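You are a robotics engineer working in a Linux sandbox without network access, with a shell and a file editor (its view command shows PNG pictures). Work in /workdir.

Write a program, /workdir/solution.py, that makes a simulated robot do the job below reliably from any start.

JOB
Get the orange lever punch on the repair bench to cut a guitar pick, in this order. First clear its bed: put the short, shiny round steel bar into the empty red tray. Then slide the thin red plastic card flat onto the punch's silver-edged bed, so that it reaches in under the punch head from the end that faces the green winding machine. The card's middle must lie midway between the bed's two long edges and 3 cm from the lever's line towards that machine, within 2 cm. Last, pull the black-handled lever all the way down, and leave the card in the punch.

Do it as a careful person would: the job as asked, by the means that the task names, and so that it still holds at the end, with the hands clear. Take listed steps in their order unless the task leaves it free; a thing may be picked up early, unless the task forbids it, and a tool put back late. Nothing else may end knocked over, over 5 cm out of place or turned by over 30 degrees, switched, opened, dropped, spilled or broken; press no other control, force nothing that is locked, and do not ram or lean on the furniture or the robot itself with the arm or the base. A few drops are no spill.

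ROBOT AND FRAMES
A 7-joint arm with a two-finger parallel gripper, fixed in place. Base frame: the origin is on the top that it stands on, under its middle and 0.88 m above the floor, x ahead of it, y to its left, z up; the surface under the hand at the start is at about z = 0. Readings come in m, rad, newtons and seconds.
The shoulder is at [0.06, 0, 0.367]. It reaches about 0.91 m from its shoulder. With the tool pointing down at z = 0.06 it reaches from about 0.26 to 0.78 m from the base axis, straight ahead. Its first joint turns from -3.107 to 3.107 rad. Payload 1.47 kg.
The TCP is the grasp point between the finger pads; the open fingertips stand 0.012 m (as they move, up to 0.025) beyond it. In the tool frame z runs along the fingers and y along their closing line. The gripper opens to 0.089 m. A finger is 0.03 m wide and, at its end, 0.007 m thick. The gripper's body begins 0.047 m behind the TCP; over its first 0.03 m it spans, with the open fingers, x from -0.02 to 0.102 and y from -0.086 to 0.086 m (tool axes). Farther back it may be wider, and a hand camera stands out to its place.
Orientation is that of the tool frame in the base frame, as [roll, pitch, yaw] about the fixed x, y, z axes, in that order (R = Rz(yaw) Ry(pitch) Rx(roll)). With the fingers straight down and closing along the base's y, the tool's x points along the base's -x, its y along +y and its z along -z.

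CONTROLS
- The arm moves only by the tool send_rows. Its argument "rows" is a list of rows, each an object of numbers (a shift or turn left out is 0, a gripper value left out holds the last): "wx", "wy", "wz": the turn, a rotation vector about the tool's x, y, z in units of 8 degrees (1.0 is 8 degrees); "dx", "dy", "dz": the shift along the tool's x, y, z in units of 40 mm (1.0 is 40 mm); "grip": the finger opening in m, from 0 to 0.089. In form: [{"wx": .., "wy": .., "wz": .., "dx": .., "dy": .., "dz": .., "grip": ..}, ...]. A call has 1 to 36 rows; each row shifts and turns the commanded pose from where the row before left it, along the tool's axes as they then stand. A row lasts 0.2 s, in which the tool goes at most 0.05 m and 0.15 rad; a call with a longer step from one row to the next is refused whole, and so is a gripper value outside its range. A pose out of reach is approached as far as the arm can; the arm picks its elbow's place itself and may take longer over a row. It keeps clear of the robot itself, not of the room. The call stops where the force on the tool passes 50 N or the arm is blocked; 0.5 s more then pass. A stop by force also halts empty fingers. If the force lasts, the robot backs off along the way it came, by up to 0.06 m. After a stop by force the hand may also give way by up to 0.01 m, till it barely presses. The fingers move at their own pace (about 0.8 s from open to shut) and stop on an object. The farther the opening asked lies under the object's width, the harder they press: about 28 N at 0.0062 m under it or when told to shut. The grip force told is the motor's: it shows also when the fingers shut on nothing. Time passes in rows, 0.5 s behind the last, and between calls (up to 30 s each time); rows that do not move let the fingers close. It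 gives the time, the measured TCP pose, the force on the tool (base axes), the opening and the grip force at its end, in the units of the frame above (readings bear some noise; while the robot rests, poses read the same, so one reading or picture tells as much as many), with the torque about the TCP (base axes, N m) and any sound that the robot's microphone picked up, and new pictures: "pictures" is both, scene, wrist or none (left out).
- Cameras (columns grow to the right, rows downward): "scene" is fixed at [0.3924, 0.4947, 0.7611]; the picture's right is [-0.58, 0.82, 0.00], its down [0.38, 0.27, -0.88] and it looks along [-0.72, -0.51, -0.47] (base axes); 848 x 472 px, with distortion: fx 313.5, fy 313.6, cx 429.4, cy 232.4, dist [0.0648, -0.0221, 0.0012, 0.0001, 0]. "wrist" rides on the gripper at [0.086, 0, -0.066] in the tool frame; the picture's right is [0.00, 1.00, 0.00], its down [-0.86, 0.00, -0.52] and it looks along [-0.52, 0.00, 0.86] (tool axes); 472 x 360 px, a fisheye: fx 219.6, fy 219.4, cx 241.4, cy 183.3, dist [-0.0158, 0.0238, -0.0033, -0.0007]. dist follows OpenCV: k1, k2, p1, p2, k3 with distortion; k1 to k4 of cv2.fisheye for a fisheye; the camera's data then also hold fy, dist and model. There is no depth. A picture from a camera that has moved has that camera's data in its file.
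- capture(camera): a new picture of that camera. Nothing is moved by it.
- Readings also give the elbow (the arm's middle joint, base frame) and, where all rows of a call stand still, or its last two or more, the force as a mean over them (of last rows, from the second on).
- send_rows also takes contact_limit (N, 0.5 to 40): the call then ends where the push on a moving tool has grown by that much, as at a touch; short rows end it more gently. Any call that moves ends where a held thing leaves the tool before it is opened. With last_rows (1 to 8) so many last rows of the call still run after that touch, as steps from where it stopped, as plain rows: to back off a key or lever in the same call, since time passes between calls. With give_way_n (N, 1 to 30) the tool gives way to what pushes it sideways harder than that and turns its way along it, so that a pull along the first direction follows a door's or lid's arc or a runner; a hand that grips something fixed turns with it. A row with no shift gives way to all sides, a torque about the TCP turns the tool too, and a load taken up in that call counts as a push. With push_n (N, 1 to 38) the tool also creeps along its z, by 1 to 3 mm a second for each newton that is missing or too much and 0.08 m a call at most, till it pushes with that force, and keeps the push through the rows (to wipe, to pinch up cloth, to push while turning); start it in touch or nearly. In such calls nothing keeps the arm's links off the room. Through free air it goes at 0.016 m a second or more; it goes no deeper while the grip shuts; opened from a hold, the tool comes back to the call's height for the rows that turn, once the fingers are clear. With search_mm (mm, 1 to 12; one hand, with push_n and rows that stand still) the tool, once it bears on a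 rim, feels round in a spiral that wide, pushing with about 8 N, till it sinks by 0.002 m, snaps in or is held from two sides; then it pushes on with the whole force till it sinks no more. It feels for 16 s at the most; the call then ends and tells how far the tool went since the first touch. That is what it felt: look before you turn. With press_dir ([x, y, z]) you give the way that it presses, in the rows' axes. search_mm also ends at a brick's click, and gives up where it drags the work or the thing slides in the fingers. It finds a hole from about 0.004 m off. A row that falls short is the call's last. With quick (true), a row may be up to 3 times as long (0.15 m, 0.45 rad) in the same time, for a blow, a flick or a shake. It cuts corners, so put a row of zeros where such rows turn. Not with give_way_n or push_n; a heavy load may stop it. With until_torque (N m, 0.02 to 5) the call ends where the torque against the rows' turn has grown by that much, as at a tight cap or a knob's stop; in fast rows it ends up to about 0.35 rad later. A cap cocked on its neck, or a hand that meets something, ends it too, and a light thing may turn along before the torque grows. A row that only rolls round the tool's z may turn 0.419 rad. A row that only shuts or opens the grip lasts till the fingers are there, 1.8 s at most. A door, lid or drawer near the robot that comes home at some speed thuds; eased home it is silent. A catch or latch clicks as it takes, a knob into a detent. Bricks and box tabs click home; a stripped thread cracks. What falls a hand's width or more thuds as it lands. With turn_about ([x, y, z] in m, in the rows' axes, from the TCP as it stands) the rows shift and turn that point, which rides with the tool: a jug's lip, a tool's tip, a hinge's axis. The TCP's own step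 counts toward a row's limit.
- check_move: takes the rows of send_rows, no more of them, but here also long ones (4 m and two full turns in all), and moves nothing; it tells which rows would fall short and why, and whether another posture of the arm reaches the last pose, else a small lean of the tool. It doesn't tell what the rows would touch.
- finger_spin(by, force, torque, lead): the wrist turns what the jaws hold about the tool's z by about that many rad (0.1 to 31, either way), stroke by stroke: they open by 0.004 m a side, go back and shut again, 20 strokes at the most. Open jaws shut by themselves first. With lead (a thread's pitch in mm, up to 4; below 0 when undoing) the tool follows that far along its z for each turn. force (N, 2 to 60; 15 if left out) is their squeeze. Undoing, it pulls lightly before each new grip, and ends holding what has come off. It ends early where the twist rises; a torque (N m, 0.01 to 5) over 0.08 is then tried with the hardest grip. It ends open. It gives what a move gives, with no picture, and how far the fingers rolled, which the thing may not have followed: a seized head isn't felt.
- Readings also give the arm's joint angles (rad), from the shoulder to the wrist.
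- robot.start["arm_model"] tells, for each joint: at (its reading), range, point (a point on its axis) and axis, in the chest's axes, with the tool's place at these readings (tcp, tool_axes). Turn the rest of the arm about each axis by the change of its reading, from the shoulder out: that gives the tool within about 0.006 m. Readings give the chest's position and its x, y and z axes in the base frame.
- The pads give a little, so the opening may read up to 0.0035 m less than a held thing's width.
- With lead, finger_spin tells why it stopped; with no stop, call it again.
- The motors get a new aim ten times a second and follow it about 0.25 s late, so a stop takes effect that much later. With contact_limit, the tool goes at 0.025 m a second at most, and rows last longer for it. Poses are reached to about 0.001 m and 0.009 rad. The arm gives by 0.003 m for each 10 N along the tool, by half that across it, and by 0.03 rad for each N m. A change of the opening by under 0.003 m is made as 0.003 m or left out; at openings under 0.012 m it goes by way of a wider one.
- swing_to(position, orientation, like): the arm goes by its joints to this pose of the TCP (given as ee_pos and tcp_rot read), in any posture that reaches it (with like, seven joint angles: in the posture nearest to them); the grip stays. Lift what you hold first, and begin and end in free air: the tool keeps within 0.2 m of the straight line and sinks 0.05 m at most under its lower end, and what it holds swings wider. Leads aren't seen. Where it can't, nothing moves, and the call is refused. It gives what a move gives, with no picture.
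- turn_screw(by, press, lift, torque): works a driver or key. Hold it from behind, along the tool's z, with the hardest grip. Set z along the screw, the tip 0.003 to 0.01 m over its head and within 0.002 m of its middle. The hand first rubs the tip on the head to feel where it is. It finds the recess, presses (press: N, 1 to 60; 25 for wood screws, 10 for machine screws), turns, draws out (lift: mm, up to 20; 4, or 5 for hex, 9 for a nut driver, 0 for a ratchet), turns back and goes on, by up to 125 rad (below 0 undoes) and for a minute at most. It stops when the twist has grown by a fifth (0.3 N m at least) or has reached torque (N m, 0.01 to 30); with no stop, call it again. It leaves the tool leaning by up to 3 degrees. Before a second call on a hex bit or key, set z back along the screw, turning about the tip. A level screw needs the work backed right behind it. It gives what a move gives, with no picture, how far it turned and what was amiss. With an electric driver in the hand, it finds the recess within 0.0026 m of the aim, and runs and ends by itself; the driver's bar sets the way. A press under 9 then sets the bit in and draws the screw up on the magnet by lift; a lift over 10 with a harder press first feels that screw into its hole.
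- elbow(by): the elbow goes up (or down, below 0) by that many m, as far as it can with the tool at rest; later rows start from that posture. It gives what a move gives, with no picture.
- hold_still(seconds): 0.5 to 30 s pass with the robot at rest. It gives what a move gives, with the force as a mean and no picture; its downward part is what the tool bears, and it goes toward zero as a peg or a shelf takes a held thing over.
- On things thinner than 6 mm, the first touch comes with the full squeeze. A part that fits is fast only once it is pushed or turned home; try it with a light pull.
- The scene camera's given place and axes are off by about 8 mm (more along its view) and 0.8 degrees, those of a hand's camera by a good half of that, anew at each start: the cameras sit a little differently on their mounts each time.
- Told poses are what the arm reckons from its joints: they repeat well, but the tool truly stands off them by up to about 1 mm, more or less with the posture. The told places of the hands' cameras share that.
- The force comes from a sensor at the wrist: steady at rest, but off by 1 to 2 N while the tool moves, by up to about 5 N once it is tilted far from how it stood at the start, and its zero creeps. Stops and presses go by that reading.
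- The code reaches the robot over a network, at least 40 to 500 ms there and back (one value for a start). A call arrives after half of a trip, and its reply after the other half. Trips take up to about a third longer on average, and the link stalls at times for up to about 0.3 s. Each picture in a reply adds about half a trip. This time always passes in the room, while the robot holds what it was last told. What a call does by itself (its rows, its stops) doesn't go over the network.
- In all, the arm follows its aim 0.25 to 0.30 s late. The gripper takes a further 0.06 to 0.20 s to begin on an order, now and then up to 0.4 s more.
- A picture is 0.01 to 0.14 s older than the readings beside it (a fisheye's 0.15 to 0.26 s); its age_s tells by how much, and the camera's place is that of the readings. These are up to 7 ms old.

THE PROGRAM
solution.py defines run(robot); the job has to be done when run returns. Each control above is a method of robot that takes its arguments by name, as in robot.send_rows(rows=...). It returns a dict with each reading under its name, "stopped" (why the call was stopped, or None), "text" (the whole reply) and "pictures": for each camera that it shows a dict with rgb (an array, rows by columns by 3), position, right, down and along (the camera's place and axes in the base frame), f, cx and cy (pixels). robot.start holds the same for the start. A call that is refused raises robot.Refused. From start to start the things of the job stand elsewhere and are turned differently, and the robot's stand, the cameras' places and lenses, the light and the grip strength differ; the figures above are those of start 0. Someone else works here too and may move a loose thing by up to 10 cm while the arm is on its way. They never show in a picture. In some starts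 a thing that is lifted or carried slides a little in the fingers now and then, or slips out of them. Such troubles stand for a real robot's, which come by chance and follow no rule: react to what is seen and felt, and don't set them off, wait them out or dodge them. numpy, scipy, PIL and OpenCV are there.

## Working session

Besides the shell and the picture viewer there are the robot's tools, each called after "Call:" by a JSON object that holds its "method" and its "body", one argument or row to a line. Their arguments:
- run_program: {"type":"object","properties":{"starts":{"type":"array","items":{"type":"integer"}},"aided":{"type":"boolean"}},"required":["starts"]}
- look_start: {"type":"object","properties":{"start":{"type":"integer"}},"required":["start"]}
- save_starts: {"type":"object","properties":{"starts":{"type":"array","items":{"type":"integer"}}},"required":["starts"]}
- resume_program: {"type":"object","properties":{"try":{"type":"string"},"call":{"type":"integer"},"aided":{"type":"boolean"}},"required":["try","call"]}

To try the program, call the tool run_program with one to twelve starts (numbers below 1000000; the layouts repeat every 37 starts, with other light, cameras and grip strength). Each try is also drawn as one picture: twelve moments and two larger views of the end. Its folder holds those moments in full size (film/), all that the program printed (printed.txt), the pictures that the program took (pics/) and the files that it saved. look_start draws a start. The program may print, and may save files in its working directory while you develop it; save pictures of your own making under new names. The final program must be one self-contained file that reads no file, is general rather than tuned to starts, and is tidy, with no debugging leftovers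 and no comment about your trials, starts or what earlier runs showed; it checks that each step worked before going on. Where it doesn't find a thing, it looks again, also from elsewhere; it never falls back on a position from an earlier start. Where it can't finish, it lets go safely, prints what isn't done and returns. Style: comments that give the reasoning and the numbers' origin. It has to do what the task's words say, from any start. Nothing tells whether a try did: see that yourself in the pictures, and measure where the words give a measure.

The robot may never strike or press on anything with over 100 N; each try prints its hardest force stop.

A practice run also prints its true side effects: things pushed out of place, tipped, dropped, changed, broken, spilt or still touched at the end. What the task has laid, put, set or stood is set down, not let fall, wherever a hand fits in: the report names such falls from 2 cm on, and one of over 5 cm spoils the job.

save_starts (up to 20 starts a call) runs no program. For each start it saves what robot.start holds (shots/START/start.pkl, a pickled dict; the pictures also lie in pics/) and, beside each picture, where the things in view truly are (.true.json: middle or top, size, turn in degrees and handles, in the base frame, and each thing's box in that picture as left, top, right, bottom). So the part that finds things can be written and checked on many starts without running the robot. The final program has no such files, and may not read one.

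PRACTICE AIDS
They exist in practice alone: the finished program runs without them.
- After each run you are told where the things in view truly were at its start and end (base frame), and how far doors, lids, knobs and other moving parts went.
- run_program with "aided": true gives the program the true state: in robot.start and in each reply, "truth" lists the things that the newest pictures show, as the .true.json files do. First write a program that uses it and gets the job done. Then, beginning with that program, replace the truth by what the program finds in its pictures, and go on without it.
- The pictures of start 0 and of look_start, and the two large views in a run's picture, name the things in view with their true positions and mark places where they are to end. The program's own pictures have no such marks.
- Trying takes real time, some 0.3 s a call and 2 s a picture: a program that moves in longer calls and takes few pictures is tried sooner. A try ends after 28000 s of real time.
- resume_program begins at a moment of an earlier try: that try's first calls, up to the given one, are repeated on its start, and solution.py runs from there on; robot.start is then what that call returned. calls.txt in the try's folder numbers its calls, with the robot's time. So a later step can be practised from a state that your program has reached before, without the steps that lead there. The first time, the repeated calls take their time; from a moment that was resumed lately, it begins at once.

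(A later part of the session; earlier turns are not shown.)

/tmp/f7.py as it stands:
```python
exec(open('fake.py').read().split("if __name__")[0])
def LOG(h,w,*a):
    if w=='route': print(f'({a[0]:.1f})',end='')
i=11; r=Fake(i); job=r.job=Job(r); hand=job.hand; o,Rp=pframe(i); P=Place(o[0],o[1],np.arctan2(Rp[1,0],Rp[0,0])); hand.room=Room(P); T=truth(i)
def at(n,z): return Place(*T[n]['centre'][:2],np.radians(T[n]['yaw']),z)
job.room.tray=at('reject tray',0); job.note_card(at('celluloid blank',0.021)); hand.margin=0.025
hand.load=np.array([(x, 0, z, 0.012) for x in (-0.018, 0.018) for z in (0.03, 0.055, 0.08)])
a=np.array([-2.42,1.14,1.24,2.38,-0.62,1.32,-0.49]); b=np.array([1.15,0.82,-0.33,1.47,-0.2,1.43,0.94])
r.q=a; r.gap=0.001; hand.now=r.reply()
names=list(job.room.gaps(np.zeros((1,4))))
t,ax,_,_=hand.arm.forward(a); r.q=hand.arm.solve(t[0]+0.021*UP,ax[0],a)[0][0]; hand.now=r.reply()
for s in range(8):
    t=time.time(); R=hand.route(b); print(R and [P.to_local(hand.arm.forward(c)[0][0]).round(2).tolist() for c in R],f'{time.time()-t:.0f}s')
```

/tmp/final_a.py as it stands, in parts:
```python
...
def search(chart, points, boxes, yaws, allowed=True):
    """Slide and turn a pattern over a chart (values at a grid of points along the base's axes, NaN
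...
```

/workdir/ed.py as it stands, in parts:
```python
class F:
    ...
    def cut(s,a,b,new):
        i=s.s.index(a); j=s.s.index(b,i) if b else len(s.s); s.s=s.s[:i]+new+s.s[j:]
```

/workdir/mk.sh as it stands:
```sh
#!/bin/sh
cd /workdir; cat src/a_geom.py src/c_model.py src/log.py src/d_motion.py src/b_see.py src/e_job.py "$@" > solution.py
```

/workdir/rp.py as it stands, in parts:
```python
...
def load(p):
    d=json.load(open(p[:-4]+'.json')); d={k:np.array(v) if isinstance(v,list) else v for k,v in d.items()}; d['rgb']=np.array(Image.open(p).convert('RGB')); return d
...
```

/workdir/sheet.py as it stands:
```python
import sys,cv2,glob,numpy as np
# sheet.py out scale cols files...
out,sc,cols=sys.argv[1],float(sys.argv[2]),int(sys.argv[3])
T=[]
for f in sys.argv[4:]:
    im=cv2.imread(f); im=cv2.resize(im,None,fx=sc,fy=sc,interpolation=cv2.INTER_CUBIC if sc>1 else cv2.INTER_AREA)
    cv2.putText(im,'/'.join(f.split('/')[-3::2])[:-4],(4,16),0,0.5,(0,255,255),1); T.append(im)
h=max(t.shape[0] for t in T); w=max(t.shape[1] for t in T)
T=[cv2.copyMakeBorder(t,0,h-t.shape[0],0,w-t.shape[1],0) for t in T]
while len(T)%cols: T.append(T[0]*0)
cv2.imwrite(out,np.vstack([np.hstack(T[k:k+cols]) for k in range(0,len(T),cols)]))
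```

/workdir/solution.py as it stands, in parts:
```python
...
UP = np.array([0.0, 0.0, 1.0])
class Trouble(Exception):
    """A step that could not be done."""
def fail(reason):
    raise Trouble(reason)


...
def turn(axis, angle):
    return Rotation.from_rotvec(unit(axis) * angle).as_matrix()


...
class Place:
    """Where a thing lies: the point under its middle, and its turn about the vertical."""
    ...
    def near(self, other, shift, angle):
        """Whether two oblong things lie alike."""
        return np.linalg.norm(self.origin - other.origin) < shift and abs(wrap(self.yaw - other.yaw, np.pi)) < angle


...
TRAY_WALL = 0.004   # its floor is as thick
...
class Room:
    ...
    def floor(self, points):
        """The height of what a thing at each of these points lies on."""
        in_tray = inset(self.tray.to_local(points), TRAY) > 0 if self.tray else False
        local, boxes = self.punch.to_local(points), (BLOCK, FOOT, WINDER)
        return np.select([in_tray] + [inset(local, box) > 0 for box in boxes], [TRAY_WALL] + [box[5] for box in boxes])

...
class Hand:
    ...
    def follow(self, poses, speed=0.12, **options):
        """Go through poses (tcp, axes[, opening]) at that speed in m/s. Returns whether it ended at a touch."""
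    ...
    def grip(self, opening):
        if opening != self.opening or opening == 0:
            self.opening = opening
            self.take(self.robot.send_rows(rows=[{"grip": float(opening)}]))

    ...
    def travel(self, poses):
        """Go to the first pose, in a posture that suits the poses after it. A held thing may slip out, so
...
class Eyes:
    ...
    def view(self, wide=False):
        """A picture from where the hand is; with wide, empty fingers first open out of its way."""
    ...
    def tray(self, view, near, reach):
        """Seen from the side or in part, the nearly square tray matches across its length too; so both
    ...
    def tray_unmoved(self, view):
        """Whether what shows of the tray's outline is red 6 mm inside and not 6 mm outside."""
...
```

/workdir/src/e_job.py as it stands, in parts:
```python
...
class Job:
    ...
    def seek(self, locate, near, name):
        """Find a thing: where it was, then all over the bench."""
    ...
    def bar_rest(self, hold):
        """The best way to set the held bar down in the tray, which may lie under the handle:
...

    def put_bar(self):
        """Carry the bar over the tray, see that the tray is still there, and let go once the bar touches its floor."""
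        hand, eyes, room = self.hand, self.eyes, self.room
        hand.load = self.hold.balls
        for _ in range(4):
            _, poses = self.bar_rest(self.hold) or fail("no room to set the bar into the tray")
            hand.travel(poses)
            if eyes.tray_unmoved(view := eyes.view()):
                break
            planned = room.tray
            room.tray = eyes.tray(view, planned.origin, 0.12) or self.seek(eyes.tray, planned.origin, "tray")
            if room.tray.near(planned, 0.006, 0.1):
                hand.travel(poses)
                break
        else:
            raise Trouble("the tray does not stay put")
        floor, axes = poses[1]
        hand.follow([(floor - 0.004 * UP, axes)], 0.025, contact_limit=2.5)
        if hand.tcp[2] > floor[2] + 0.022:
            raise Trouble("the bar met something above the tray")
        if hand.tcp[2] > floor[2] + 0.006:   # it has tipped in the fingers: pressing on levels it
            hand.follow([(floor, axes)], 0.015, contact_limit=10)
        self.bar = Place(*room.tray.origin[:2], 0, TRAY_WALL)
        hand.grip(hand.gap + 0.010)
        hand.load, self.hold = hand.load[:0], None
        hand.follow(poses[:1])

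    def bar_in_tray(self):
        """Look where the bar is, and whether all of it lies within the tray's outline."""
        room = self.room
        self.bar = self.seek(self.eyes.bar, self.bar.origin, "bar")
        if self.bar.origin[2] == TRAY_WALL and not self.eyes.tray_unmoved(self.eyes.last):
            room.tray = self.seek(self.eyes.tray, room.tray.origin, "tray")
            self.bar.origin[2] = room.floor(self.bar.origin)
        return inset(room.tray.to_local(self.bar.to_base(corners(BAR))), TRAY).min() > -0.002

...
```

```bash
cd /workdir && for d in runs/02[0-9]_* runs/03*; do grep -h -v "^Done" $d/printed.txt 2>/dev/null | grep -v "^$" | sed -E 's/stopped in row [0-9]+: //' | cut -c1-90 | sed "s|^|$(basename $d) |"; done | awk '{k=$0; sub(/^[^ ]+ /,"",k); c[k]++; w[k]=w[k]" "$1} END {for (k in c) print c[k], k, "::", substr(w[k],1,200)}' | sort -rn; ls -d runs/02[0-9]_* runs/03* | wc -l
```

```text
13 putting the bar into the tray: the held thing left the tool; the commanded pose is now the ::  020_start154 025_start185 025_start196 027_start224 027_start317 027_start317 027_start317 028_start322 028_start322 032_start1000 032_start1000 032_start1000 033_start1000
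8 putting the bar into the tray: the bar is hemmed in ::  024_start188 024_start188 025_start209 028_start323 028_start323 028_start323 028_start323 028_start323
7 sliding the card into the punch: the held thing left the tool; the commanded pose is now t ::  020_start168 024_start196 027_start224 027_start308 030_start328 031_start332 032_start1008
7 sliding the card into the punch: the card is nowhere to be seen ::  024_start185 024_start185 024_start185 024_start185 024_start196 024_start196 024_start196
6 finding the punch and the loose things: the punch's outline does not fit ::  030_start332 030_start332 030_start332 030_start332 030_start332 030_start332
5 putting the bar into the tray: the bar met something above the tray ::  032_start1010 032_start1010 032_start1010 033_start1010 033_start1010
4 sliding the card into the punch: no edge to take the card at ::  025_start203 025_start203 025_start203 025_start203
4 putting the bar into the tray: the fingers found nothing to slide ::  030_start329 030_start329 030_start329 030_start329
4 Not done: sliding the card into the punch; pulling the lever ::  020_start168 024_start185 024_start196 025_start203
4 Not done: putting the bar into the tray; sliding the card into the punch; pulling the leve ::  025_start185 025_start209 028_start323 030_start329
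3 sliding the card into the punch: the card is not on its tin ::  020_start168 020_start168 020_start168
3 putting the bar into the tray: the fingers missed the bar ::  030_start329 030_start329 033_start1000
3 putting the bar into the tray: the fingers met something on the way to the bar ::  025_start209 025_start209 025_start209
3 putting the bar into the tray: the bar is nowhere to be seen ::  025_start185 025_start185 025_start185
3 Traceback (most recent call last): ::  022_start114 026_start224 026_start242
3   File "<frozen runpy>", line 88, in _run_code ::  022_start114 026_start224 026_start242
3   File "<frozen runpy>", line 203, in _run_module_as_main ::  022_start114 026_start224 026_start242
3     got = runpy.run_path("solution.py")["run"](Robot()) ::  022_start114 026_start224 026_start242
2   File "solution.py", line 1358, in run ::  026_start224 026_start242
2     job.bar_in_tray(); job.pick_bar(); true = job.room.tray ::  026_start224 026_start242
2                        ~~~~~~~~~~~~^^ ::  026_start224 026_start242
1 the held thing left the tool; the commanded pose is now the measured one ::  026_start233
1 sliding the card into the punch: the card has fallen onto the bed ::  031_start332
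1 sliding the card into the punch: a pose is out of reach ::  020_start168
1 sliding the card into the punch: TEST drop card at [-0.11  0.15  0.18] ::  024_start196
1 sliding the card into the punch: TEST drop card at [-0.09  0.1   0.21] ::  024_start190
1 sliding the card into the punch: TEST drop card at [-0.08  0.1   0.2 ] ::  024_start188
1 sliding the card into the punch: TEST drop card at [-0.07  0.21  0.23] ::  025_start196
1 sliding the card into the punch: TEST drop card at [-0.05  0.08  0.25] ::  025_start203
1 sliding the card into the punch: TEST drop card at [-0.01  0.07  0.26] ::  024_start185
1 putting the bar into the tray: the bar caught on something as it was lifted ::  028_start321
1 putting the bar into the tray: TEST drop bar at [0.13 0.12 0.13] ::  024_start188
1 putting the bar into the tray: TEST drop bar at [0.1  0.02 0.12] ::  024_start196
1 putting the bar into the tray: TEST drop bar at [0.09 0.02 0.11] ::  024_start190
1 putting the bar into the tray: TEST drop bar at [0.08 0.15 0.1 ] ::  024_start185
1 putting the bar into the tray: TEST drop bar at [0.08 0.08 0.11] ::  025_start196
1 putting the bar into the tray: TEST drop bar at [0.06 0.18 0.12] ::  025_start185
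1 putting the bar into the tray: TEST drop bar at [0.06 0.11 0.09] ::  025_start209
1 putting the bar into the tray: TEST drop bar at [0.06 0.01 0.11] ::  025_start203
1 no room to set the bar into the tray ::  026_start227
1 card [-0.2962  0.0628  0.001 ] 49 ::  023_start114
1 card [-0.2905  0.0656  0.001 ] 17 ::  023_start114
1 card [-0.1915  0.0704  0.001 ] 0 ::  023_start114
1 card [-0.1888  0.0605  0.001 ] 16 ::  023_start114
1 card [-0.1781  0.0653  0.001 ] -38 ::  023_start114
1 card [-0.1738  0.1537  0.001 ] 16 ::  023_start114
1 believed [0.032 0.036 0.   ] found [0.032 0.036 0.   ] 12 took 7 ::  026_start233
1 believed [-0.056  0.014  0.   ] found [-0.001  0.     0.   ] 0 took 42 ::  026_start222
1 believed [-0.033 -0.024  0.   ] found [-0.001 -0.002  0.   ] 1 took 26 ::  026_start246
1 believed [-0.003  0.077  0.   ] found [ 0.001 -0.     0.   ] 0 took 28 ::  026_start251
1 believed [ 0.043 -0.009  0.   ] found [ 0.043 -0.009  0.   ] -5 took 0 ::  026_start227
1 [('steel tone bar', [0.042, -0.018, 0.052], [0.07, 0.022, 0.02]), ('reject tray', [0.026,  ::  021_start168
1 TEST push to 0.003848316512919222 ::  029_start323
1 TEST push to 0.003229170258431874 ::  029_start345
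1 TEST push to 0.0014436337803139312 ::  029_start350
1 TEST push to -0.0023943970311809917 ::  029_start341
1 Not done: finding the punch and the loose things; putting the bar into the tray; sliding t ::  030_start332
1 <run_path>.Trouble: the force on the tool passed its limit at 59 N (the readings are from  ::  026_start224
1 <run_path>.Trouble: the fingers met something on the way to the bar ::  026_start242
1 <run_path>.Trouble: a pose is out of reach ::  022_start114
1 90 0 0.04 8 goal [-0.3   0.06  0.  ] 19 ::  023_start114
1 90 0 0.04 4 goal [-0.18  0.06  0.  ] -42 ::  023_start114
1 90 0 0 3 goal [-0.3   0.06  0.  ] 73 ::  023_start114
1 75 90 0 3 goal [-0.18  0.06  0.  ] -9 ::  023_start114
1 60 0 0 3 goal [-0.3   0.06  0.  ] 57 ::  023_start114
1   File "solution.py", line 458, in travel ::  022_start114
1   File "solution.py", line 338, in follow ::  026_start224
1   File "solution.py", line 319, in take ::  026_start224
1   File "solution.py", line 1275, in run ::  022_start114
1   File "solution.py", line 1033, in pick_bar ::  026_start224
1   File "solution.py", line 1023, in pick_bar ::  026_start242
1   File "solution.py", line 1008, in close_in ::  026_start242
1     ~~~~~~~~~~~^^^^^^^^^^^^^^^^^^^^^^^^^^^^^^^^^^^^^^^^^^^^^^^^^^^^^^^^^^^^^^^^^ ::  022_start114
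1     ~~~~~~~~~~~^^^^^^^^^^^^^^^^^^^^^^^^^^^^^^^^^^^^^^^^^^^^^^^^^^^^^^^^^^^^^ ::  026_start224
1     raise Trouble(reply["stopped"]) ::  026_start224
1     raise Trouble("the fingers met something on the way to the bar") ::  026_start242
1     raise Trouble("a pose is out of reach") ::  022_start114
1     if self.take(self.robot.send_rows(rows=rows[first:first + 36], **options), "contact_li ::  026_start224
1     if self.close_in(poses, look): ::  026_start242
1     hand.travel([lip_pose(P.to_base([-0.22, 0.0, 0.066]), P.axes[:, 1], 42, 0)]) ::  022_start114
1     hand.follow([(hand.aim[0] + 0.008 * UP, hand.aim[1])] + poses[3:], 0.06) ::  026_start224
1        ~~~~~~~~~~~~~^^^^^^^^^^^^^ ::  026_start242
1        ~~~~~~~~~^^^^^^^^^^^^^^^^^^^^^^^^^^^^^^^^^^^^^^^^^^^^^^^^^^^^^^^^^^^^^^^^^^^^^^^^^^ ::  026_start224
79
```

```bash
cd /workdir && for d in runs/02[2-9]_* runs/03*; do [ -f $d/log.txt ] || continue; g=$(grep "choose bar_gras" $d/log.txt | tail -1 | awk '{for(i=1;i<=NF;i++) if($i=="bar_gras"){print $(i+2),$(i+3),$(i+4),$(i+6)}}'); e=$(grep -A1 "unmoved" $d/log.txt | grep STOP | head -1 | sed -E 's/.*err \[([^]]*)\].*/\1/' | awk '{print $3}'); echo "$(basename $d) $g :: $e"; done | awk '$NF+0>9' 
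```

```text
030_start327 1.0 0.0 0.0 0.2094 :: 10.4
033_start1000 0.0 0.0 0.0 0.0 :: 13.5
033_start1010 0.0 0.7854 0.02 0.0 :: 28.4
```

```bash
cd /workdir && rm -rf src_bak5 && cp -r src src_bak5 && cat > /tmp/e1.py <<'EOF'
import sys; sys.path.insert(0, '/workdir')
from ed import F
with F('/workdir/src/e_job.py') as f:
    f.cut('    def put_bar(self):', '    def bar_in_tray(self):', '''    def over_tray(self, hold):
        """Carry the bar over the tray and see that the tray is still there. Returns the poses above and in it."""
        hand, eyes, room = self.hand, self.eyes, self.room
        hand.load = hold.balls
        for _ in range(4):
            _, poses = self.bar_rest(hold) or fail("no room to set the bar into the tray")
            hand.travel(poses)
            if eyes.tray_unmoved(view := eyes.view()):
                return poses
            planned = room.tray
            room.tray = eyes.tray(view, planned.origin, 0.12) or self.seek(eyes.tray, planned.origin, "tray")
            if room.tray.near(planned, 0.006, 0.1):
                hand.travel(poses)
                return poses
        raise Trouble("the tray does not stay put")

    def put_bar(self):
        """Lower the bar into the tray, and let go once it touches the floor, which lies 26 mm under the rim."""
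        hand, taken = self.hand, self.hold
        # If it has slid along in the fingers, one end meets the rim: that is allowed for each way in turn.
        for slid in np.copysign(0.012, -taken.tcp[0]) * np.array([0, 1, -1, 0]):
            hold = taken._replace(tcp=taken.tcp - [slid, 0, 0], balls=taken.balls + [*(slid * taken.axes[0]), 0])
            if slid and not self.bar_rest(hold):
                continue
            above, (floor, axes) = self.over_tray(hold)
            hand.follow([(floor - 0.004 * UP, axes)], 0.025, contact_limit=2.5)
            if hand.tcp[2] < floor[2] + 0.020:
                break
            hand.follow([above], 0.06)
        if hand.tcp[2] > floor[2] + 0.006:   # it has tipped in the fingers: pressing on levels it
            hand.follow([(floor, axes)], 0.015, contact_limit=10)
        if hand.tcp[2] > floor[2] + 0.020:
            raise Trouble("the bar met something above the tray")
        self.bar = Place(*self.room.tray.origin[:2], 0, TRAY_WALL)
        hand.grip(hand.gap + 0.010)
        hand.load, self.hold = hand.load[:0], None
        hand.follow([above])

''')
EOF
cat ed.py; ./py /tmp/e1.py && ./mk.sh && grep -n "def over_tray" -A46 solution.py
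```

```text
class F:
    def __init__(s,p): s.p=p
    def __enter__(s): s.s=open(s.p).read(); return s
    def __exit__(s,t,*a):
        if t is None: open(s.p,'w').write(s.s)
    def sub(s,a,b):
        assert s.s.count(a)>=1,a
        s.s=s.s.replace(a,b)
    def cut(s,a,b,new):
        i=s.s.index(a); j=s.s.index(b,i) if b else len(s.s); s.s=s.s[:i]+new+s.s[j:]
1102:    def over_tray(self, hold):
1103-        """Carry the bar over the tray and see that the tray is still there. Returns the poses above and in it."""
1104-        hand, eyes, room = self.hand, self.eyes, self.room
1105-        hand.load = hold.balls
1106-        for _ in range(4):
1107-            _, poses = self.bar_rest(hold) or fail("no room to set the bar into the tray")
1108-            hand.travel(poses)
1109-            if eyes.tray_unmoved(view := eyes.view()):
1110-                return poses
1111-            planned = room.tray
1112-            room.tray = eyes.tray(view, planned.origin, 0.12) or self.seek(eyes.tray, planned.origin, "tray")
1113-            if room.tray.near(planned, 0.006, 0.1):
1114-                hand.travel(poses)
1115-                return poses
1116-        raise Trouble("the tray does not stay put")
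1117-
1118-    def put_bar(self):
1119-        """Lower the bar into the tray, and let go once it touches the floor, which lies 26 mm under the rim."""
1120-        hand, taken = self.hand, self.hold
1121-        # If it has slid along in the fingers, one end meets the rim: that is allowed for each way in turn.
1122-        for slid in np.copysign(0.012, -taken.tcp[0]) * np.array([0, 1, -1, 0]):
1123-            hold = taken._replace(tcp=taken.tcp - [slid, 0, 0], balls=taken.balls + [*(slid * taken.axes[0]), 0])
1124-            if slid and not self.bar_rest(hold):
1125-                continue
1126-            above, (floor, axes) = self.over_tray(hold)
1127-            hand.follow([(floor - 0.004 * UP, axes)], 0.025, contact_limit=2.5)
1128-            if hand.tcp[2] < floor[2] + 0.020:
1129-                break
1130-            hand.follow([above], 0.06)
1131-        if hand.tcp[2] > floor[2] + 0.006:   # it has tipped in the fingers: pressing on levels it
1132-            hand.follow([(floor, axes)], 0.015, contact_limit=10)
1133-        if hand.tcp[2] > floor[2] + 0.020:
1134-            raise Trouble("the bar met something above the tray")
1135-        self.bar = Place(*self.room.tray.origin[:2], 0, TRAY_WALL)
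1136-        hand.grip(hand.gap + 0.010)
1137-        hand.load, self.hold = hand.load[:0], None
1138-        hand.follow([above])
1139-
1140-    def bar_in_tray(self):
1141-        """Look where the bar is, and whether all of it lies within the tray's outline."""
1142-        room = self.room
1143-        self.bar = self.seek(self.eyes.bar, self.bar.origin, "bar")
1144-        if self.bar.origin[2] == TRAY_WALL and not self.eyes.tray_unmoved(self.eyes.last):
1145-            room.tray = self.seek(self.eyes.tray, room.tray.origin, "tray")
1146-            self.bar.origin[2] = room.floor(self.bar.origin)
1147-        return inset(room.tray.to_local(self.bar.to_base(corners(BAR))), TRAY).min() > -0.002
1148-
```

Call:
{"method": "run_program", "body": {
  "starts": [1010,1047,1084,1121],
  "aided": true
}}

```text
start 1010: the program ran to its end; ended at 208 s after 105 calls; force stops 0; side effects: none; picture: runs/034_start1010/film.png
truly, at the start (base frame, m): steel tone bar middle [0.428, 0.274, 0.052], turned -126.0 degrees; reject tray middle [0.278, 0.256, 0.015], turned 95.0 degrees; celluloid blank middle [0.2, 0.1, 0.022], turned 0.0 degrees; pick punch bed top [0.44, 0.266, 0.04], turned -90.0 degrees; pick punch lever middle [0.385, 0.24, 0.155], turned to -0.0 degrees (shut 0.0, open 27.0)
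truly, at the end (base frame, m): steel tone bar middle [0.294, 0.259, 0.027], turned -5.0 degrees; reject tray middle [0.28, 0.256, 0.015], turned 95.0 degrees; celluloid blank middle [0.44, 0.26, 0.041], turned 90.0 degrees; pick punch bed top [0.44, 0.266, 0.04], turned -90.0 degrees; pick punch lever middle [0.385, 0.24, 0.155], turned to -0.0 degrees (shut 0.0, open 27.0); sponge middle [0.22, 0.44, 0.016]; guitar polish tin middle [0.201, 0.1, 0.011], turned 0.0 degrees; pickup winder zero button middle [0.387, 0.55, 0.058], slid to -0.0 (shut 0.0, open 0.003); felt dauber middle [-0.045, 0.39, 0.029], turned 0.0 degrees; pickup bobbin middle [0.42, 0.618, 0.1], turned to -0.0 degrees (shut 0.0, open 360.0); oil dish middle [-0.045, 0.5, 0.013], turned 0.0 degrees
truly, parts that move: pick punch lever turns from 0 (shut) to 27 (open) degrees: -0 at the start, -0 to 25.6 on the way, -0 at the end; pickup winder crank turns from 0 (shut) to 360 (open) degrees: 0 at the start, 0 to 0 on the way, 0 at the end; pickup bobbin turns from 0 (shut) to 360 (open) degrees: -0 at the start, -0 to -0 on the way, -0 at the end; pickup winder zero button slides from 0 (shut) to 3 (open) mm: -0 at the start, -0 to -0 on the way, -0 at the end; turntable start button slides from 0 (shut) to 3 (open) mm: -0 at the start, -0 to -0 on the way, -0 at the end
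putting the bar into the tray: the bar is not in the tray
Done.

start 1047: the program ran to its end; ended at 285 s after 117 calls; force stops 0; side effects: none; picture: runs/034_start1047/film.png
truly, at the start (base frame, m): steel tone bar middle [0.428, 0.274, 0.052], turned -126.0 degrees; reject tray middle [0.278, 0.256, 0.015], turned 95.0 degrees; celluloid blank middle [0.2, 0.1, 0.022], turned 0.0 degrees; pick punch bed top [0.44, 0.266, 0.04], turned -90.0 degrees; pick punch lever middle [0.385, 0.24, 0.155], turned to -0.0 degrees (shut 0.0, open 27.0); vinyl record middle [0.44, -0.24, 0.394], turned 0.0 degrees; empty record sleeve middle [0.44, -0.24, 0.392], turned 0.0 degrees
truly, at the end (base frame, m): steel tone bar middle [0.283, 0.258, 0.014], turned 140.0 degrees; reject tray middle [0.28, 0.26, 0.015], turned 95.0 degrees; celluloid blank middle [0.441, 0.265, 0.041], turned 90.0 degrees; pick punch bed top [0.44, 0.266, 0.04], turned -90.0 degrees; pick punch lever middle [0.385, 0.24, 0.155], turned to -0.0 degrees (shut 0.0, open 27.0); sponge middle [0.22, 0.44, 0.016]; pickup winder crank middle [0.43, 0.478, 0.122], turned to 0.0 degrees (shut 0.0, open 360.0); guitar polish tin middle [0.201, 0.1, 0.011], turned 0.0 degrees; pickup winder zero button middle [0.387, 0.55, 0.058], slid to -0.0 (shut 0.0, open 0.003); felt dauber middle [-0.045, 0.39, 0.029], turned 0.0 degrees; pickup bobbin middle [0.42, 0.618, 0.1], turned to -0.0 degrees (shut 0.0, open 360.0); oil dish middle [-0.045, 0.5, 0.013], turned 0.0 degrees
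truly, parts that move: pick punch lever turns from 0 (shut) to 27 (open) degrees: -0 at the start, -0 to 25.6 on the way, -0 at the end; pickup winder crank turns from 0 (shut) to 360 (open) degrees: 0 at the start, 0 to 0 on the way, 0 at the end; pickup winder zero button slides from 0 (shut) to 3 (open) mm: -0 at the start, -0 to -0 on the way, -0 at the end; pickup bobbin turns from 0 (shut) to 360 (open) degrees: -0 at the start, -0 to -0 on the way, -0 at the end; turntable start button slides from 0 (shut) to 3 (open) mm: -0 at the start, -0 to -0 on the way, -0 at the end
putting the bar into the tray: the held thing left the tool; the commanded pose is now the measured one
Done.

start 1084: the program ran to its end; ended at 220 s after 103 calls; force stops 0; side effects: none; picture: runs/034_start1084/film.png
truly, at the start (base frame, m): steel tone bar middle [0.428, 0.274, 0.052], turned -126.0 degrees; reject tray middle [0.278, 0.256, 0.015], turned 95.0 degrees; celluloid blank middle [0.2, 0.1, 0.022], turned 0.0 degrees; pick punch bed top [0.44, 0.266, 0.04], turned -90.0 degrees; pick punch lever middle [0.385, 0.24, 0.155], turned to -0.0 degrees (shut 0.0, open 27.0); vinyl record middle [0.44, -0.24, 0.394], turned 0.0 degrees; empty record sleeve middle [0.44, -0.24, 0.392], turned 0.0 degrees
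truly, at the end (base frame, m): steel tone bar middle [0.29, 0.25, 0.014], turned -20.0 degrees; reject tray middle [0.279, 0.257, 0.015], turned 95.0 degrees; celluloid blank middle [0.439, 0.265, 0.041], turned 91.0 degrees; pick punch bed top [0.44, 0.266, 0.04], turned -90.0 degrees; pick punch lever middle [0.385, 0.24, 0.155], turned to -0.0 degrees (shut 0.0, open 27.0); sponge middle [0.22, 0.44, 0.016]; pickup winder crank middle [0.43, 0.478, 0.122], turned to 0.0 degrees (shut 0.0, open 360.0); guitar polish tin middle [0.201, 0.1, 0.011], turned 0.0 degrees; pickup winder zero button middle [0.387, 0.55, 0.058], slid to -0.0 (shut 0.0, open 0.003); felt dauber middle [-0.045, 0.39, 0.029], turned 0.0 degrees; pickup bobbin middle [0.42, 0.618, 0.1], turned to -0.0 degrees (shut 0.0, open 360.0); oil dish middle [-0.045, 0.5, 0.013], turned 0.0 degrees
truly, parts that move: pick punch lever turns from 0 (shut) to 27 (open) degrees: -0 at the start, -0 to 25.6 on the way, -0 at the end; pickup winder crank turns from 0 (shut) to 360 (open) degrees: 0 at the start, 0 to 0 on the way, 0 at the end; pickup bobbin turns from 0 (shut) to 360 (open) degrees: -0 at the start, -0 to -0 on the way, -0 at the end; pickup winder zero button slides from 0 (shut) to 3 (open) mm: -0 at the start, -0 to -0 on the way, -0 at the end; turntable start button slides from 0 (shut) to 3 (open) mm: -0 at the start, -0 to -0 on the way, -0 at the end
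Done.

start 1121: the program ran to its end; ended at 226 s after 103 calls; force stops 0; side effects: none; picture: runs/034_start1121/film.png
truly, at the start (base frame, m): steel tone bar middle [0.428, 0.274, 0.052], turned -126.0 degrees; reject tray middle [0.278, 0.256, 0.015], turned 95.0 degrees; celluloid blank middle [0.2, 0.1, 0.022], turned 0.0 degrees; pick punch bed top [0.44, 0.266, 0.04], turned -90.0 degrees; pick punch lever middle [0.385, 0.24, 0.155], turned to -0.0 degrees (shut 0.0, open 27.0); vinyl record middle [0.44, -0.24, 0.394], turned 0.0 degrees; empty record sleeve middle [0.44, -0.24, 0.392], turned 0.0 degrees
truly, at the end (base frame, m): steel tone bar middle [0.288, 0.257, 0.026], turned -5.0 degrees; reject tray middle [0.278, 0.256, 0.015], turned 95.0 degrees; celluloid blank middle [0.438, 0.256, 0.041], turned 90.0 degrees; pick punch bed top [0.44, 0.266, 0.04], turned -90.0 degrees; pick punch lever middle [0.385, 0.24, 0.155], turned to -0.0 degrees (shut 0.0, open 27.0); sponge middle [0.22, 0.44, 0.016]; pickup winder crank middle [0.43, 0.478, 0.122], turned to 0.0 degrees (shut 0.0, open 360.0); guitar polish tin middle [0.201, 0.1, 0.011], turned 0.0 degrees; pickup winder zero button middle [0.387, 0.55, 0.058], slid to -0.0 (shut 0.0, open 0.003); felt dauber middle [-0.045, 0.39, 0.029], turned 0.0 degrees; pickup bobbin middle [0.42, 0.618, 0.1], turned to -0.0 degrees (shut 0.0, open 360.0); oil dish middle [-0.045, 0.5, 0.013], turned 0.0 degrees
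truly, parts that move: pick punch lever turns from 0 (shut) to 27 (open) degrees: -0 at the start, -0 to 25.6 on the way, -0 at the end; pickup winder crank turns from 0 (shut) to 360 (open) degrees: 0 at the start, 0 to 0 on the way, 0 at the end; pickup winder zero button slides from 0 (shut) to 3 (open) mm: -0 at the start, -0 to -0 on the way, -0 at the end; pickup bobbin turns from 0 (shut) to 360 (open) degrees: -0 at the start, -0 to -0 on the way, -0 at the end; turntable start button slides from 0 (shut) to 3 (open) mm: -0 at the start, -0 to -0 on the way, -0 at the end
Done.
```

```bash
cd /workdir; for r in 034_start1010 034_start1121 034_start1084; do echo "== $r"; grep "choose bar_gras" runs/$r/log.txt; awk '/unmoved/{f=1} f' runs/$r/log.txt | sed -E 's/ q \[[^]]*\]//; s/ +/ /g; s/\[ /[/g; s/ \]/]/g' | grep -v "route\|at \[.* 0.04\] yaw" | cut -c1-135 | head -30; done
```

```text
== 034_start1010
[  21.4] choose bar_gras 1.5254 0.0 0.7854 0.02 0.0 0.0 -1.0
[83.4] unmoved 93.0 1.0
[85.0] move [0.0384 0.177 0.0667] z[-0.38 0.07 -0.92] err [12.8 -2.5 38.2] F [0.4 0.1 -0.8] gap 0.0218 STOP stopped in row 4: the force
[85.9] move [0.0435 0.1768 0.0774] z[-0.38 0.06 -0.92] err [0.6 0.3 -0.1] F [0.4 0.2 -0.9] gap 0.0218 
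[85.9] choose bar_rest 1.7883 1.0472 0.4 0.0 0.0 1.0
[85.9] choose bar_rest 1.7883 1.0472 0.4 0.0 0.0 1.0
[96.9] move [0.0505 0.1746 0.083] z[-0.39 0.13 -0.91] err [-0.1 -0.7 -0.3] F [0.3 0. -0.8] gap 0.0218 
[97.9] move [0.041 0.1585 0.0776] z[-0.35 0.16 -0.92] err [0. 0.3 0.1] F [0.3 0. -0.7] gap 0.0218 
[97.9] unmoved 98.0 1.0
[99.7] move [0.0368 0.1598 0.0639] z[-0.35 0.16 -0.92] err [11.8 -5.8 35.4] F [0.4 0.1 -0.5] gap 0.0218 STOP stopped in row 5: the forc
[100.8] move [0.0406 0.1589 0.0781] z[-0.36 0.17 -0.92] err [-0.4 0.7 0.6] F [0.1 0.4 -0.4] gap 0.0218 
[100.8] choose bar_rest 2.0259 1.309 0.4 0.0 0.0 1.0
[105.1] move [0.064 0.1803 0.0859] z[-0.35 0.13 -0.93] err [0.1 -0.7 -0.] F [0.4 0.2 -0.7] gap 0.0218 
[106.1] move [0.0427 0.1767 0.0774] z[-0.39 0.07 -0.92] err [-0.2 0.2 -0.1] F [0.3 0.2 -1.] gap 0.0218 
[106.1] unmoved 93.0 1.0
[108.2] move [0.0359 0.1774 0.0588] z[-0.39 0.07 -0.92] err [10.3 -2.1 30.3] F [0.5 0. -0.8] gap 0.0218 STOP stopped in row 6: the forc
[109.2] move [0.0436 0.1774 0.0772] z[-0.39 0.07 -0.92] err [0.7 0.9 -0.3] F [0.5 0.1 -0.8] gap 0.0218 
[113.0] move [0.0296 0.1796 0.0414] z[-0.38 0.07 -0.92] err [4. 0.1 8.9] F [-0.3 0.8 1.3] gap 0.0218 STOP stopped in row 16: the force 
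[114.3] move [0.0297 0.1795 0.0414] z[-0.38 0.07 -0.92] err [0.1 -0.1 0.] F [0.2 0. 0.1] gap 0.0312 
[115.3] move [0.0431 0.1759 0.0778] z[-0.38 0.07 -0.92] err [0.2 -0.6 0.3] F [0.3 0. 0.] gap 0.0312 
[115.3] choose look_at. 0.8297 0.0 0.05 0.16
[117.2] move [0.0645 0.2369 0.1274] z[-0.37 0.11 -0.92] err [0.2 0.7 0.4] F [0. -0.2 0.1] gap 0.0312 
[118.5] move [0.0665 0.1605 0.1642] z[0. -0. -1.] err [0.4 -0.3 0.2] F [0.1 -0.2 0.2] gap 0.0312 
[119.9] move [0.0665 0.1606 0.1641] z[0. 0. -1.] err [0.4 -0.2 0.1] F [0.1 -0.2 0.4] gap 0.0796 
[119.9] see 0.034 at [0.009 0.1439 0.004] yaw 70.7 score 0.86 share 0.83
[119.9] unmoved 144.0 0.9444
[119.9] TROUBLE the bar is not in the tray
[121.7] move [0.0663 0.161 0.2044] z[0. -0. -1.] err [0.2 0.2 0.4] F [0.2 0. 0.2] gap 0.0796 
[121.7] choose look_at. 0.672 0.0 0.05 0.16
[122.8] move [0.0591 0.1441 0.1636] z[0. 0. -1.] err [0.1 0.3 -0.4] F [0.1 0. 0.1] gap 0.0796 
[122.8] see 0.034 at [0.01 0.1456 0.004] yaw 69.9 score 0.85 share 0.94
== 034_start1121
[  25.4] choose bar_gras 1.417 0.0 0.7854 0.02 0.0 0.0 -1.0
[92.7] unmoved 96.0 1.0
[95.0] move [0.0365 0.1742 0.0613] z[-0.38 0.07 -0.92] err [11.2 -2.4 32.8] F [0.4 -0.2 -0.8] gap 0.0221 STOP stopped in row 6: the for
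[96.2] move [0.0433 0.1741 0.0783] z[-0.38 0.07 -0.92] err [0.7 0.5 0.8] F [0.3 -0.2 -0.9] gap 0.0221 
[96.2] choose bar_rest 1.8035 1.0472 0.4 0.0 0.0 1.0
[96.2] choose bar_rest 1.8035 1.0472 0.4 0.0 0.0 1.0
[106.6] move [0.0462 0.1684 0.0812] z[-0.36 0.07 -0.93] err [-0.1 0.2 -0.] F [0.2 0.2 -1.] gap 0.0221 
[107.7] move [0.0406 0.1556 0.0778] z[-0.36 0.17 -0.92] err [-0.1 0.3 0.3] F [0.4 -0.4 -0.9] gap 0.0221 
[107.7] unmoved 101.0 1.0
[110.0] move [0.0347 0.1581 0.0589] z[-0.36 0.17 -0.92] err [9.9 -4.6 30.4] F [0.4 0.1 -0.7] gap 0.0221 STOP stopped in row 6: the forc
[111.2] move [0.0408 0.156 0.0782] z[-0.36 0.16 -0.92] err [0.1 0.7 0.7] F [-0.1 -0.1 -0.9] gap 0.0221 
[111.2] choose bar_rest 2.0279 1.309 0.4 0.0 0.0 1.0
[115.6] move [0.0614 0.1524 0.0906] z[-0.38 0.11 -0.92] err [-0. -0.5 0.3] F [0.5 -0.2 -0.9] gap 0.0221 
[116.7] move [0.0424 0.1738 0.0778] z[-0.38 0.07 -0.92] err [-0.2 0.2 0.3] F [0.4 -0. -1.2] gap 0.0221 
[116.7] unmoved 96.0 1.0
[118.9] move [0.0371 0.1744 0.063] z[-0.38 0.07 -0.92] err [11.8 -2.2 34.5] F [0.3 -0.2 -0.9] gap 0.0221 STOP stopped in row 5: the for
[120.0] move [0.0433 0.1738 0.0779] z[-0.38 0.07 -0.92] err [0.7 0.2 0.4] F [0.5 -0.1 -0.7] gap 0.0221 
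[124.2] move [0.0275 0.1754 0.0355] z[-0.38 0.06 -0.92] err [2.1 -1.3 3.] F [0.5 0.2 4.] gap 0.0221 
[125.9] move [0.0272 0.1755 0.0352] z[-0.38 0.06 -0.92] err [1.8 -1.2 2.7] F [0.6 -0.1 -0.4] gap 0.032 
[127.2] move [0.0439 0.1738 0.0786] z[-0.39 0.07 -0.92] err [1.3 0.2 1.1] F [0.4 -0. -0.3] gap 0.032 
[127.2] choose look_at. 0.8209 0.0 0.05 0.16
[129.3] move [0.0689 0.233 0.1315] z[-0.36 0.11 -0.93] err [0.3 0.7 0.5] F [0.6 0.1 -0.6] gap 0.032 
[130.7] move [0.0658 0.1584 0.1637] z[-0. -0. -1.] err [-0.3 0.4 -0.3] F [0.1 -0.3 0.] gap 0.032 
[132.3] move [0.0664 0.1576 0.1643] z[-0. -0. -1.] err [0.3 -0.4 0.3] F [0.2 -0.2 -0.1] gap 0.0799 
[132.3] see 0.034 at [0.0094 0.1508 0.004] yaw 72.5 score 0.86 share 0.77
[132.3] unmoved 144.0 1.0
[134.6] move [0.0664 0.1576 0.1642] z[-0. -0. -1.] err [0.3 -0.4 0.2] F [0.2 -0.3 -0.1] gap 0.0221 
[136.9] move [0.0242 0.3122 0.1925] z[0.03 -0.03 -1.] err [-0.5 0.2 0.1] F [0.3 -0.4 0.4] gap 0.0221 
[138.5] move [-0.0595 0.2251 0.2546] z[-0.11 0.23 -0.97] err [0.4 -0.3 0.4] F [0.2 -0.3 0.] gap 0.0221 
[140.2] move [-0.0884 0.128 0.2009] z[-0.21 0.15 -0.97] err [-0. -0.3 -0.4] F [0.5 -0. -0.1] gap 0.0221 
[142.7] move [-0.1402 0.1976 0.1048] z[0. 0.74 -0.67] err [-0.1 -0.5 -0.1] F [0.4 -0.3 -0.2] gap 0.0221 
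== 034_start1084
[  31.9] choose bar_gras 1.5024 0.0 0.7854 0.02 0.0 0.0 -1.0
[95.5] unmoved 95.0 1.0
[97.8] move [0.0373 0.1771 0.0584] z[-0.39 0.07 -0.92] err [10.4 -2.2 29.9] F [-0.4 0.3 0.7] gap 0.022 STOP stopped in row 6: the force
[98.9] move [0.044 0.1765 0.077] z[-0.38 0.06 -0.92] err [-0.2 0.1 -0.5] F [-0.6 0.3 0.3] gap 0.022 
[98.9] choose bar_rest 1.7323 1.0472 0.4 0.0 0.0 1.0
[98.9] choose bar_rest 1.7323 1.0472 0.4 0.0 0.0 1.0
[109.2] move [0.0521 0.1751 0.0835] z[-0.39 0.13 -0.91] err [0.4 0.4 -0.1] F [-0.8 0.7 0.4] gap 0.022 
[110.2] move [0.0422 0.158 0.0777] z[-0.36 0.16 -0.92] err [-0.1 0. 0.2] F [-0.8 0. 0.4] gap 0.022 
[110.2] unmoved 103.0 1.0
[112.5] move [0.0362 0.1609 0.0568] z[-0.35 0.16 -0.92] err [9.9 -4.5 28.3] F [-0.6 0.3 0.3] gap 0.022 STOP stopped in row 7: the force
[113.6] move [0.0417 0.1587 0.0783] z[-0.35 0.16 -0.92] err [-0.6 0.7 0.8] F [-0.7 0.6 0.5] gap 0.022 
[113.6] choose bar_rest 1.9671 1.309 0.4 0.0 0.0 1.0
[118.0] move [0.0658 0.1799 0.0857] z[-0.35 0.13 -0.93] err [0.4 -0.8 -0.2] F [-0.8 0.5 0.3] gap 0.022 
[119.0] move [0.0444 0.176 0.0777] z[-0.39 0.07 -0.92] err [0.2 -0.4 0.2] F [-0.4 0.4 0.5] gap 0.022 
[119.0] unmoved 96.0 1.0
[121.3] move [0.0362 0.1779 0.0561] z[-0.39 0.07 -0.92] err [9.3 -1.5 27.6] F [-0.7 0.5 0.5] gap 0.022 STOP stopped in row 7: the force
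[122.5] move [0.0445 0.1765 0.0773] z[-0.38 0.06 -0.92] err [0.3 0.1 -0.2] F [-1. 0.1 0.5] gap 0.022 
[126.6] move [0.0287 0.1781 0.0348] z[-0.38 0.05 -0.92] err [1.8 -1.2 2.3] F [-0.7 0.3 6.] gap 0.022 
[128.2] move [0.0284 0.1781 0.0352] z[-0.38 0.05 -0.92] err [1.5 -1.2 2.7] F [-1.3 0.5 3.2] gap 0.032 
[129.5] move [0.0449 0.1766 0.0777] z[-0.38 0.06 -0.92] err [0.7 0.2 0.2] F [-0.8 0. 1.5] gap 0.032 
[129.5] choose look_at. 0.8276 0.0 0.05 0.16
[131.0] move [0.085 0.1453 0.1316] z[-0.24 0.09 -0.97] err [0.6 -0.3 0.1] F [-0.6 0.2 1.1] gap 0.032 
[132.7] move [0.0667 0.1606 0.1636] z[0. -0. -1.] err [-0.6 -0.1 -0.4] F [-0.6 0.1 0.2] gap 0.032 
[134.2] move [0.0671 0.1604 0.1644] z[0. -0. -1.] err [-0.2 -0.3 0.4] F [-0.4 0.4 0.4] gap 0.0796 
[134.2] see 0.034 at [0.0119 0.1492 0.004] yaw 71.1 score 0.84 share 0.96
[134.2] unmoved 144.0 1.0
[136.1] move [0.0672 0.1604 0.1643] z[0. -0. -1.] err [-0.1 -0.3 0.3] F [-0.5 0.2 0.5] gap 0.022 
[139.4] move [0.1035 0.1909 0.251] z[-0.11 0.22 -0.97] err [0.6 0.5 -0.] F [-0.4 0.7 0.5] gap 0.022 
[140.7] move [-0.0308 0.1318 0.2981] z[-0.08 0.39 -0.92] err [0.1 0.2 0.3] F [-0.3 1. 0.6] gap 0.022 
[142.6] move [-0.1395 0.2001 0.1051] z[0.01 0.74 -0.67] err [-0.6 0.1 0.2] F [-0.3 1.3 0.2] gap 0.022 
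[142.6] see 0.043 at [-0.1248 0.2632 0.] yaw -81.5 score 0.75 share 0.22
```

```bash
cd /workdir && ls runs/034_start1010/pics/*.png runs/034_start1121/pics/*.png runs/034_start1084/pics/*.png | tr '\n' ' ' | sed 's|runs/||g; s|/pics||g'
```

```text
034_start1010/000_scene.png 034_start1010/000_wrist.png 034_start1010/006_wrist.png 034_start1010/010_wrist.png 034_start1010/014_wrist.png 034_start1010/016_wrist.png 034_start1010/021_wrist.png 034_start1010/024_wrist.png 034_start1010/042_wrist.png 034_start1010/049_wrist.png 034_start1010/055_wrist.png 034_start1010/066_wrist.png 034_start1010/069_wrist.png 034_start1010/077_wrist.png 034_start1010/084_wrist.png 034_start1010/106_wrist.png 034_start1010/126_wrist.png 034_start1010/128_wrist.png 034_start1084/000_scene.png 034_start1084/000_wrist.png 034_start1084/010_wrist.png 034_start1084/014_wrist.png 034_start1084/018_wrist.png 034_start1084/021_wrist.png 034_start1084/026_wrist.png 034_start1084/029_wrist.png 034_start1084/047_wrist.png 034_start1084/054_wrist.png 034_start1084/060_wrist.png 034_start1084/071_wrist.png 034_start1084/077_wrist.png 034_start1084/084_wrist.png 034_start1084/107_wrist.png 034_start1084/125_wrist.png 034_start1084/127_wrist.png 034_start1121/000_scene.png 034_start1121/000_wrist.png 034_start1121/006_wrist.png 034_start1121/010_wrist.png 034_start1121/014_wrist.png 034_start1121/017_wrist.png 034_start1121/022_wrist.png 034_start1121/025_wrist.png 034_start1121/043_wrist.png 034_start1121/050_wrist.png 034_start1121/056_wrist.png 034_start1121/067_wrist.png 034_start1121/074_wrist.png 034_start1121/081_wrist.png 034_start1121/103_wrist.png 034_start1121/124_wrist.png 034_start1121/126_wrist.png 
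```

```bash
cd /workdir && P=runs/034_start1010/pics; Q=runs/034_start1121/pics; R=runs/034_start1084/pics; ./py sheet.py /tmp/s2.png 1.0 3 $P/024_wrist.png $P/042_wrist.png $P/049_wrist.png $P/066_wrist.png $Q/067_wrist.png $R/071_wrist.png
```

```text
(no output)
```

View /tmp/s2.png

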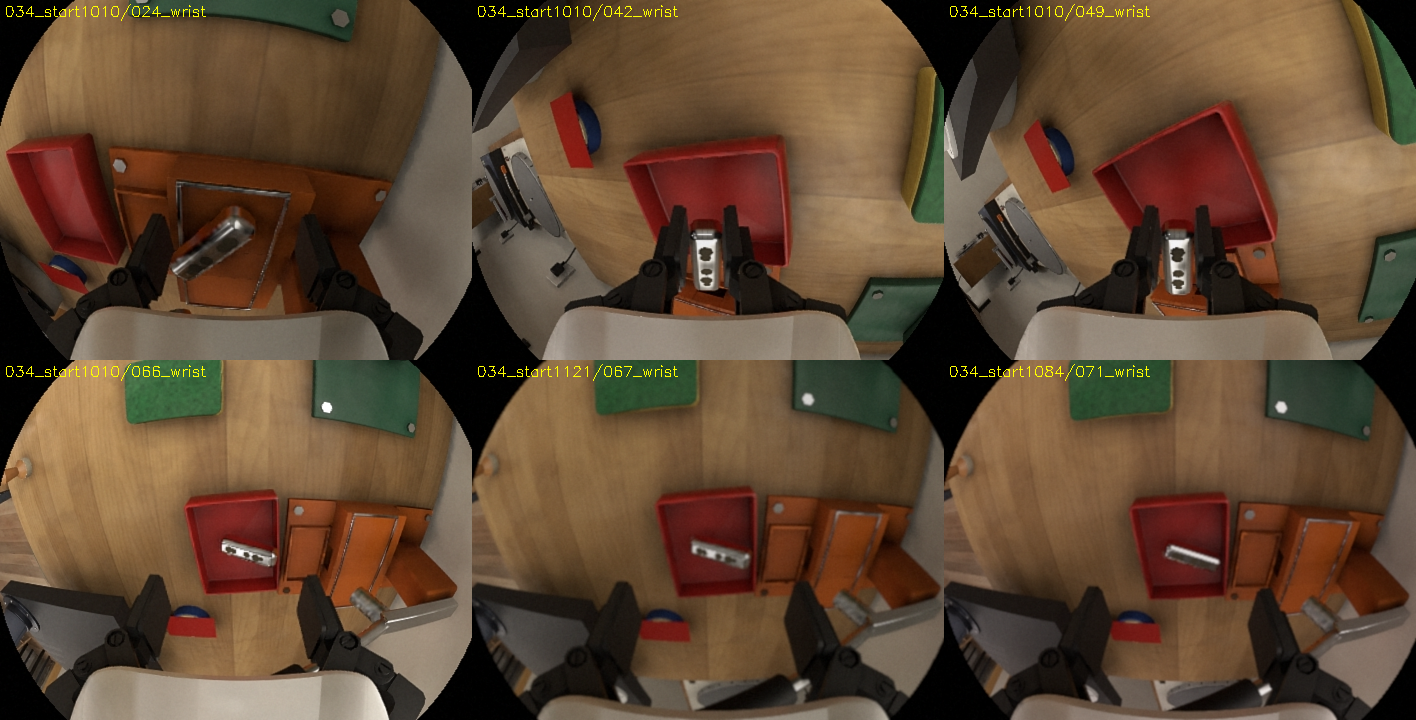

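```bash
cd /workdir && cat > /tmp/st.py <<'EOF'
import glob, re, numpy as np
rows = []
for f in sorted(glob.glob('runs/0[23]*/log.txt')):
    L = open(f).read().split('\n')
    tray = grasp = rest = None; stage = 0; slipped = False
    for l in L:
        m = re.search(r'see\s+0.065 at \[(.*?)\] yaw (\S+) score (\S+) share (\S+)', l)
        if m and float(m[4]) > .6 and stage < 2: tray = np.array(m[1].split(), float)[:2], np.radians(float(m[2]))
        if 'choose bar_gras' in l: grasp = np.array(l.split('bar_gras')[1].split(), float); stage = 1
        if 'choose bar_rest' in l and stage: rest = np.array(l.split('bar_rest')[1].split(), float)
        if 'unmoved' in l and stage == 1: stage = 2
        m = re.search(r'see\s+0.034 at \[(.*?)\] yaw (\S+) score (\S+)', l)
        if m and stage == 2 and float(m[3]) > .6 and tray and len(rest) == 6 and len(grasp) == 7:
            p = np.array(m[1].split(), float)[:2]; c, s = np.cos(tray[1]), np.sin(tray[1])
            loc = np.array([[c, s], [-s, c]]) @ (p - tray[0])
            d = min((loc - sg * rest[3:5] for sg in (1, -1)), key=np.linalg.norm)
            ax = np.array([np.cos(rest[1]), np.sin(rest[1])])
            rows.append((int(grasp[1]), round(abs(np.degrees(grasp[2]))), abs(grasp[3]), round(np.degrees(grasp[5])), abs(d @ ax) * 1000, f.split('/')[1]))
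            break
import collections
g = collections.defaultdict(list)
for r in rows: g[r[:3]].append(round(r[4]))
for k in sorted(g): print(k, g[k])
EOF
./py /tmp/st.py; cat f7.py | head -40
```

```text
(0, 0, np.float64(0.0)) [2, 2, 31, 3, 0, 2, 3, 2]
(0, 0, np.float64(0.01)) [15, 2]
(0, 15, np.float64(0.0)) [3, 1, 2, 1]
(0, 15, np.float64(0.02)) [2]
(0, 30, np.float64(0.0)) [1]
(0, 30, np.float64(0.01)) [2, 0, 4]
(0, 30, np.float64(0.02)) [9]
(0, 45, np.float64(0.0)) [3, 2, 1, 3]
(0, 45, np.float64(0.01)) [2, 6, 7, 1]
(0, 45, np.float64(0.02)) [10, 6, 7, 10, 18, 12, 8]
(1, 0, np.float64(0.0)) [2, 0, 2, 0, 2, 0, 1, 0, 1, 1, 2, 2, 2, 0, 2, 1, 0, 1, 2, 0]
(1, 0, np.float64(0.004)) [3, 3]
(1, 0, np.float64(0.008)) [1, 1]
"""For bar places (u,v,yaw): is there a grip, or a slide and then a grip?  f7.py layout case..."""
exec(open('fake.py').read().split("if __name__")[0])
C=[]
def LOG(h,w,*a):
    if w=='free': C.append(f'free{np.round(a[0][:2],3)}')
    if w=='choose' and a[0].startswith(('slide',)): C.append('S('+' '.join(f'{float(x):.2g}' for x in a[1:])+')')
    if w=='choose' and a[0].startswith(('bar_gr',)): C.append('G('+' '.join(f'{float(x):.2g}' for x in a[1:])+')')
i=int(sys.argv[1])
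r=Fake(i); job=r.job=Job(r); hand=job.hand; o,Rp=pframe(i); P=Place(o[0],o[1],np.arctan2(Rp[1,0],Rp[0,0])); hand.room=Room(P); T=truth(i)
def at(n,z): return Place(*T[n]['centre'][:2],np.radians(T[n]['yaw']),z)
e=job.eyes; e.last=type("V",(),{"centre":np.zeros(3)}); e.view=lambda wide=False:((hand.grip(0.08) if wide and not hand.holding else None),1)
hand.grip(0.04); job.overview(); hand.margin=0.025
job.room.tray=at('reject tray',0); job.note_card(at('celluloid blank',0.021)); job.bar_rest=lambda h:[1.0]
job.drag=lambda a,b,*p:hand.follow([a,b,(b[0]+0.012*UP,b[1])])
slide0=job.slide
def slide2(place,goal,*a,**k):
    ok=slide0(place,goal,*a,**k)
    if ok: job.bar=goal
    return ok
job.slide=slide2
for arg in sys.argv[2:]:
    u,v,yaw=map(float,arg.split(',')); C.clear(); t=time.time(); job.bed_view()
    p=P.to_base([u,v,0]); job.bar=Place(*p[:2],P.yaw+np.radians(yaw),job.room.floor(p)); res='FAIL'; freed=False
    try:
      for n in range(4):
        _,poses,opening,hold,poor=job.bar_grasp() or (None,)*5
        if (not hold or (poor and not freed)) and job.free_bar(): freed=True; continue
        if hold: hand.grip(opening); hand.travel(poses); res='ok'+' poor'*bool(poor)
        break
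    except Trouble as tr: res=f'FAIL {tr}'
    print(i,arg,res,*C,f'{time.time()-t:.0f}s',flush=True)
```

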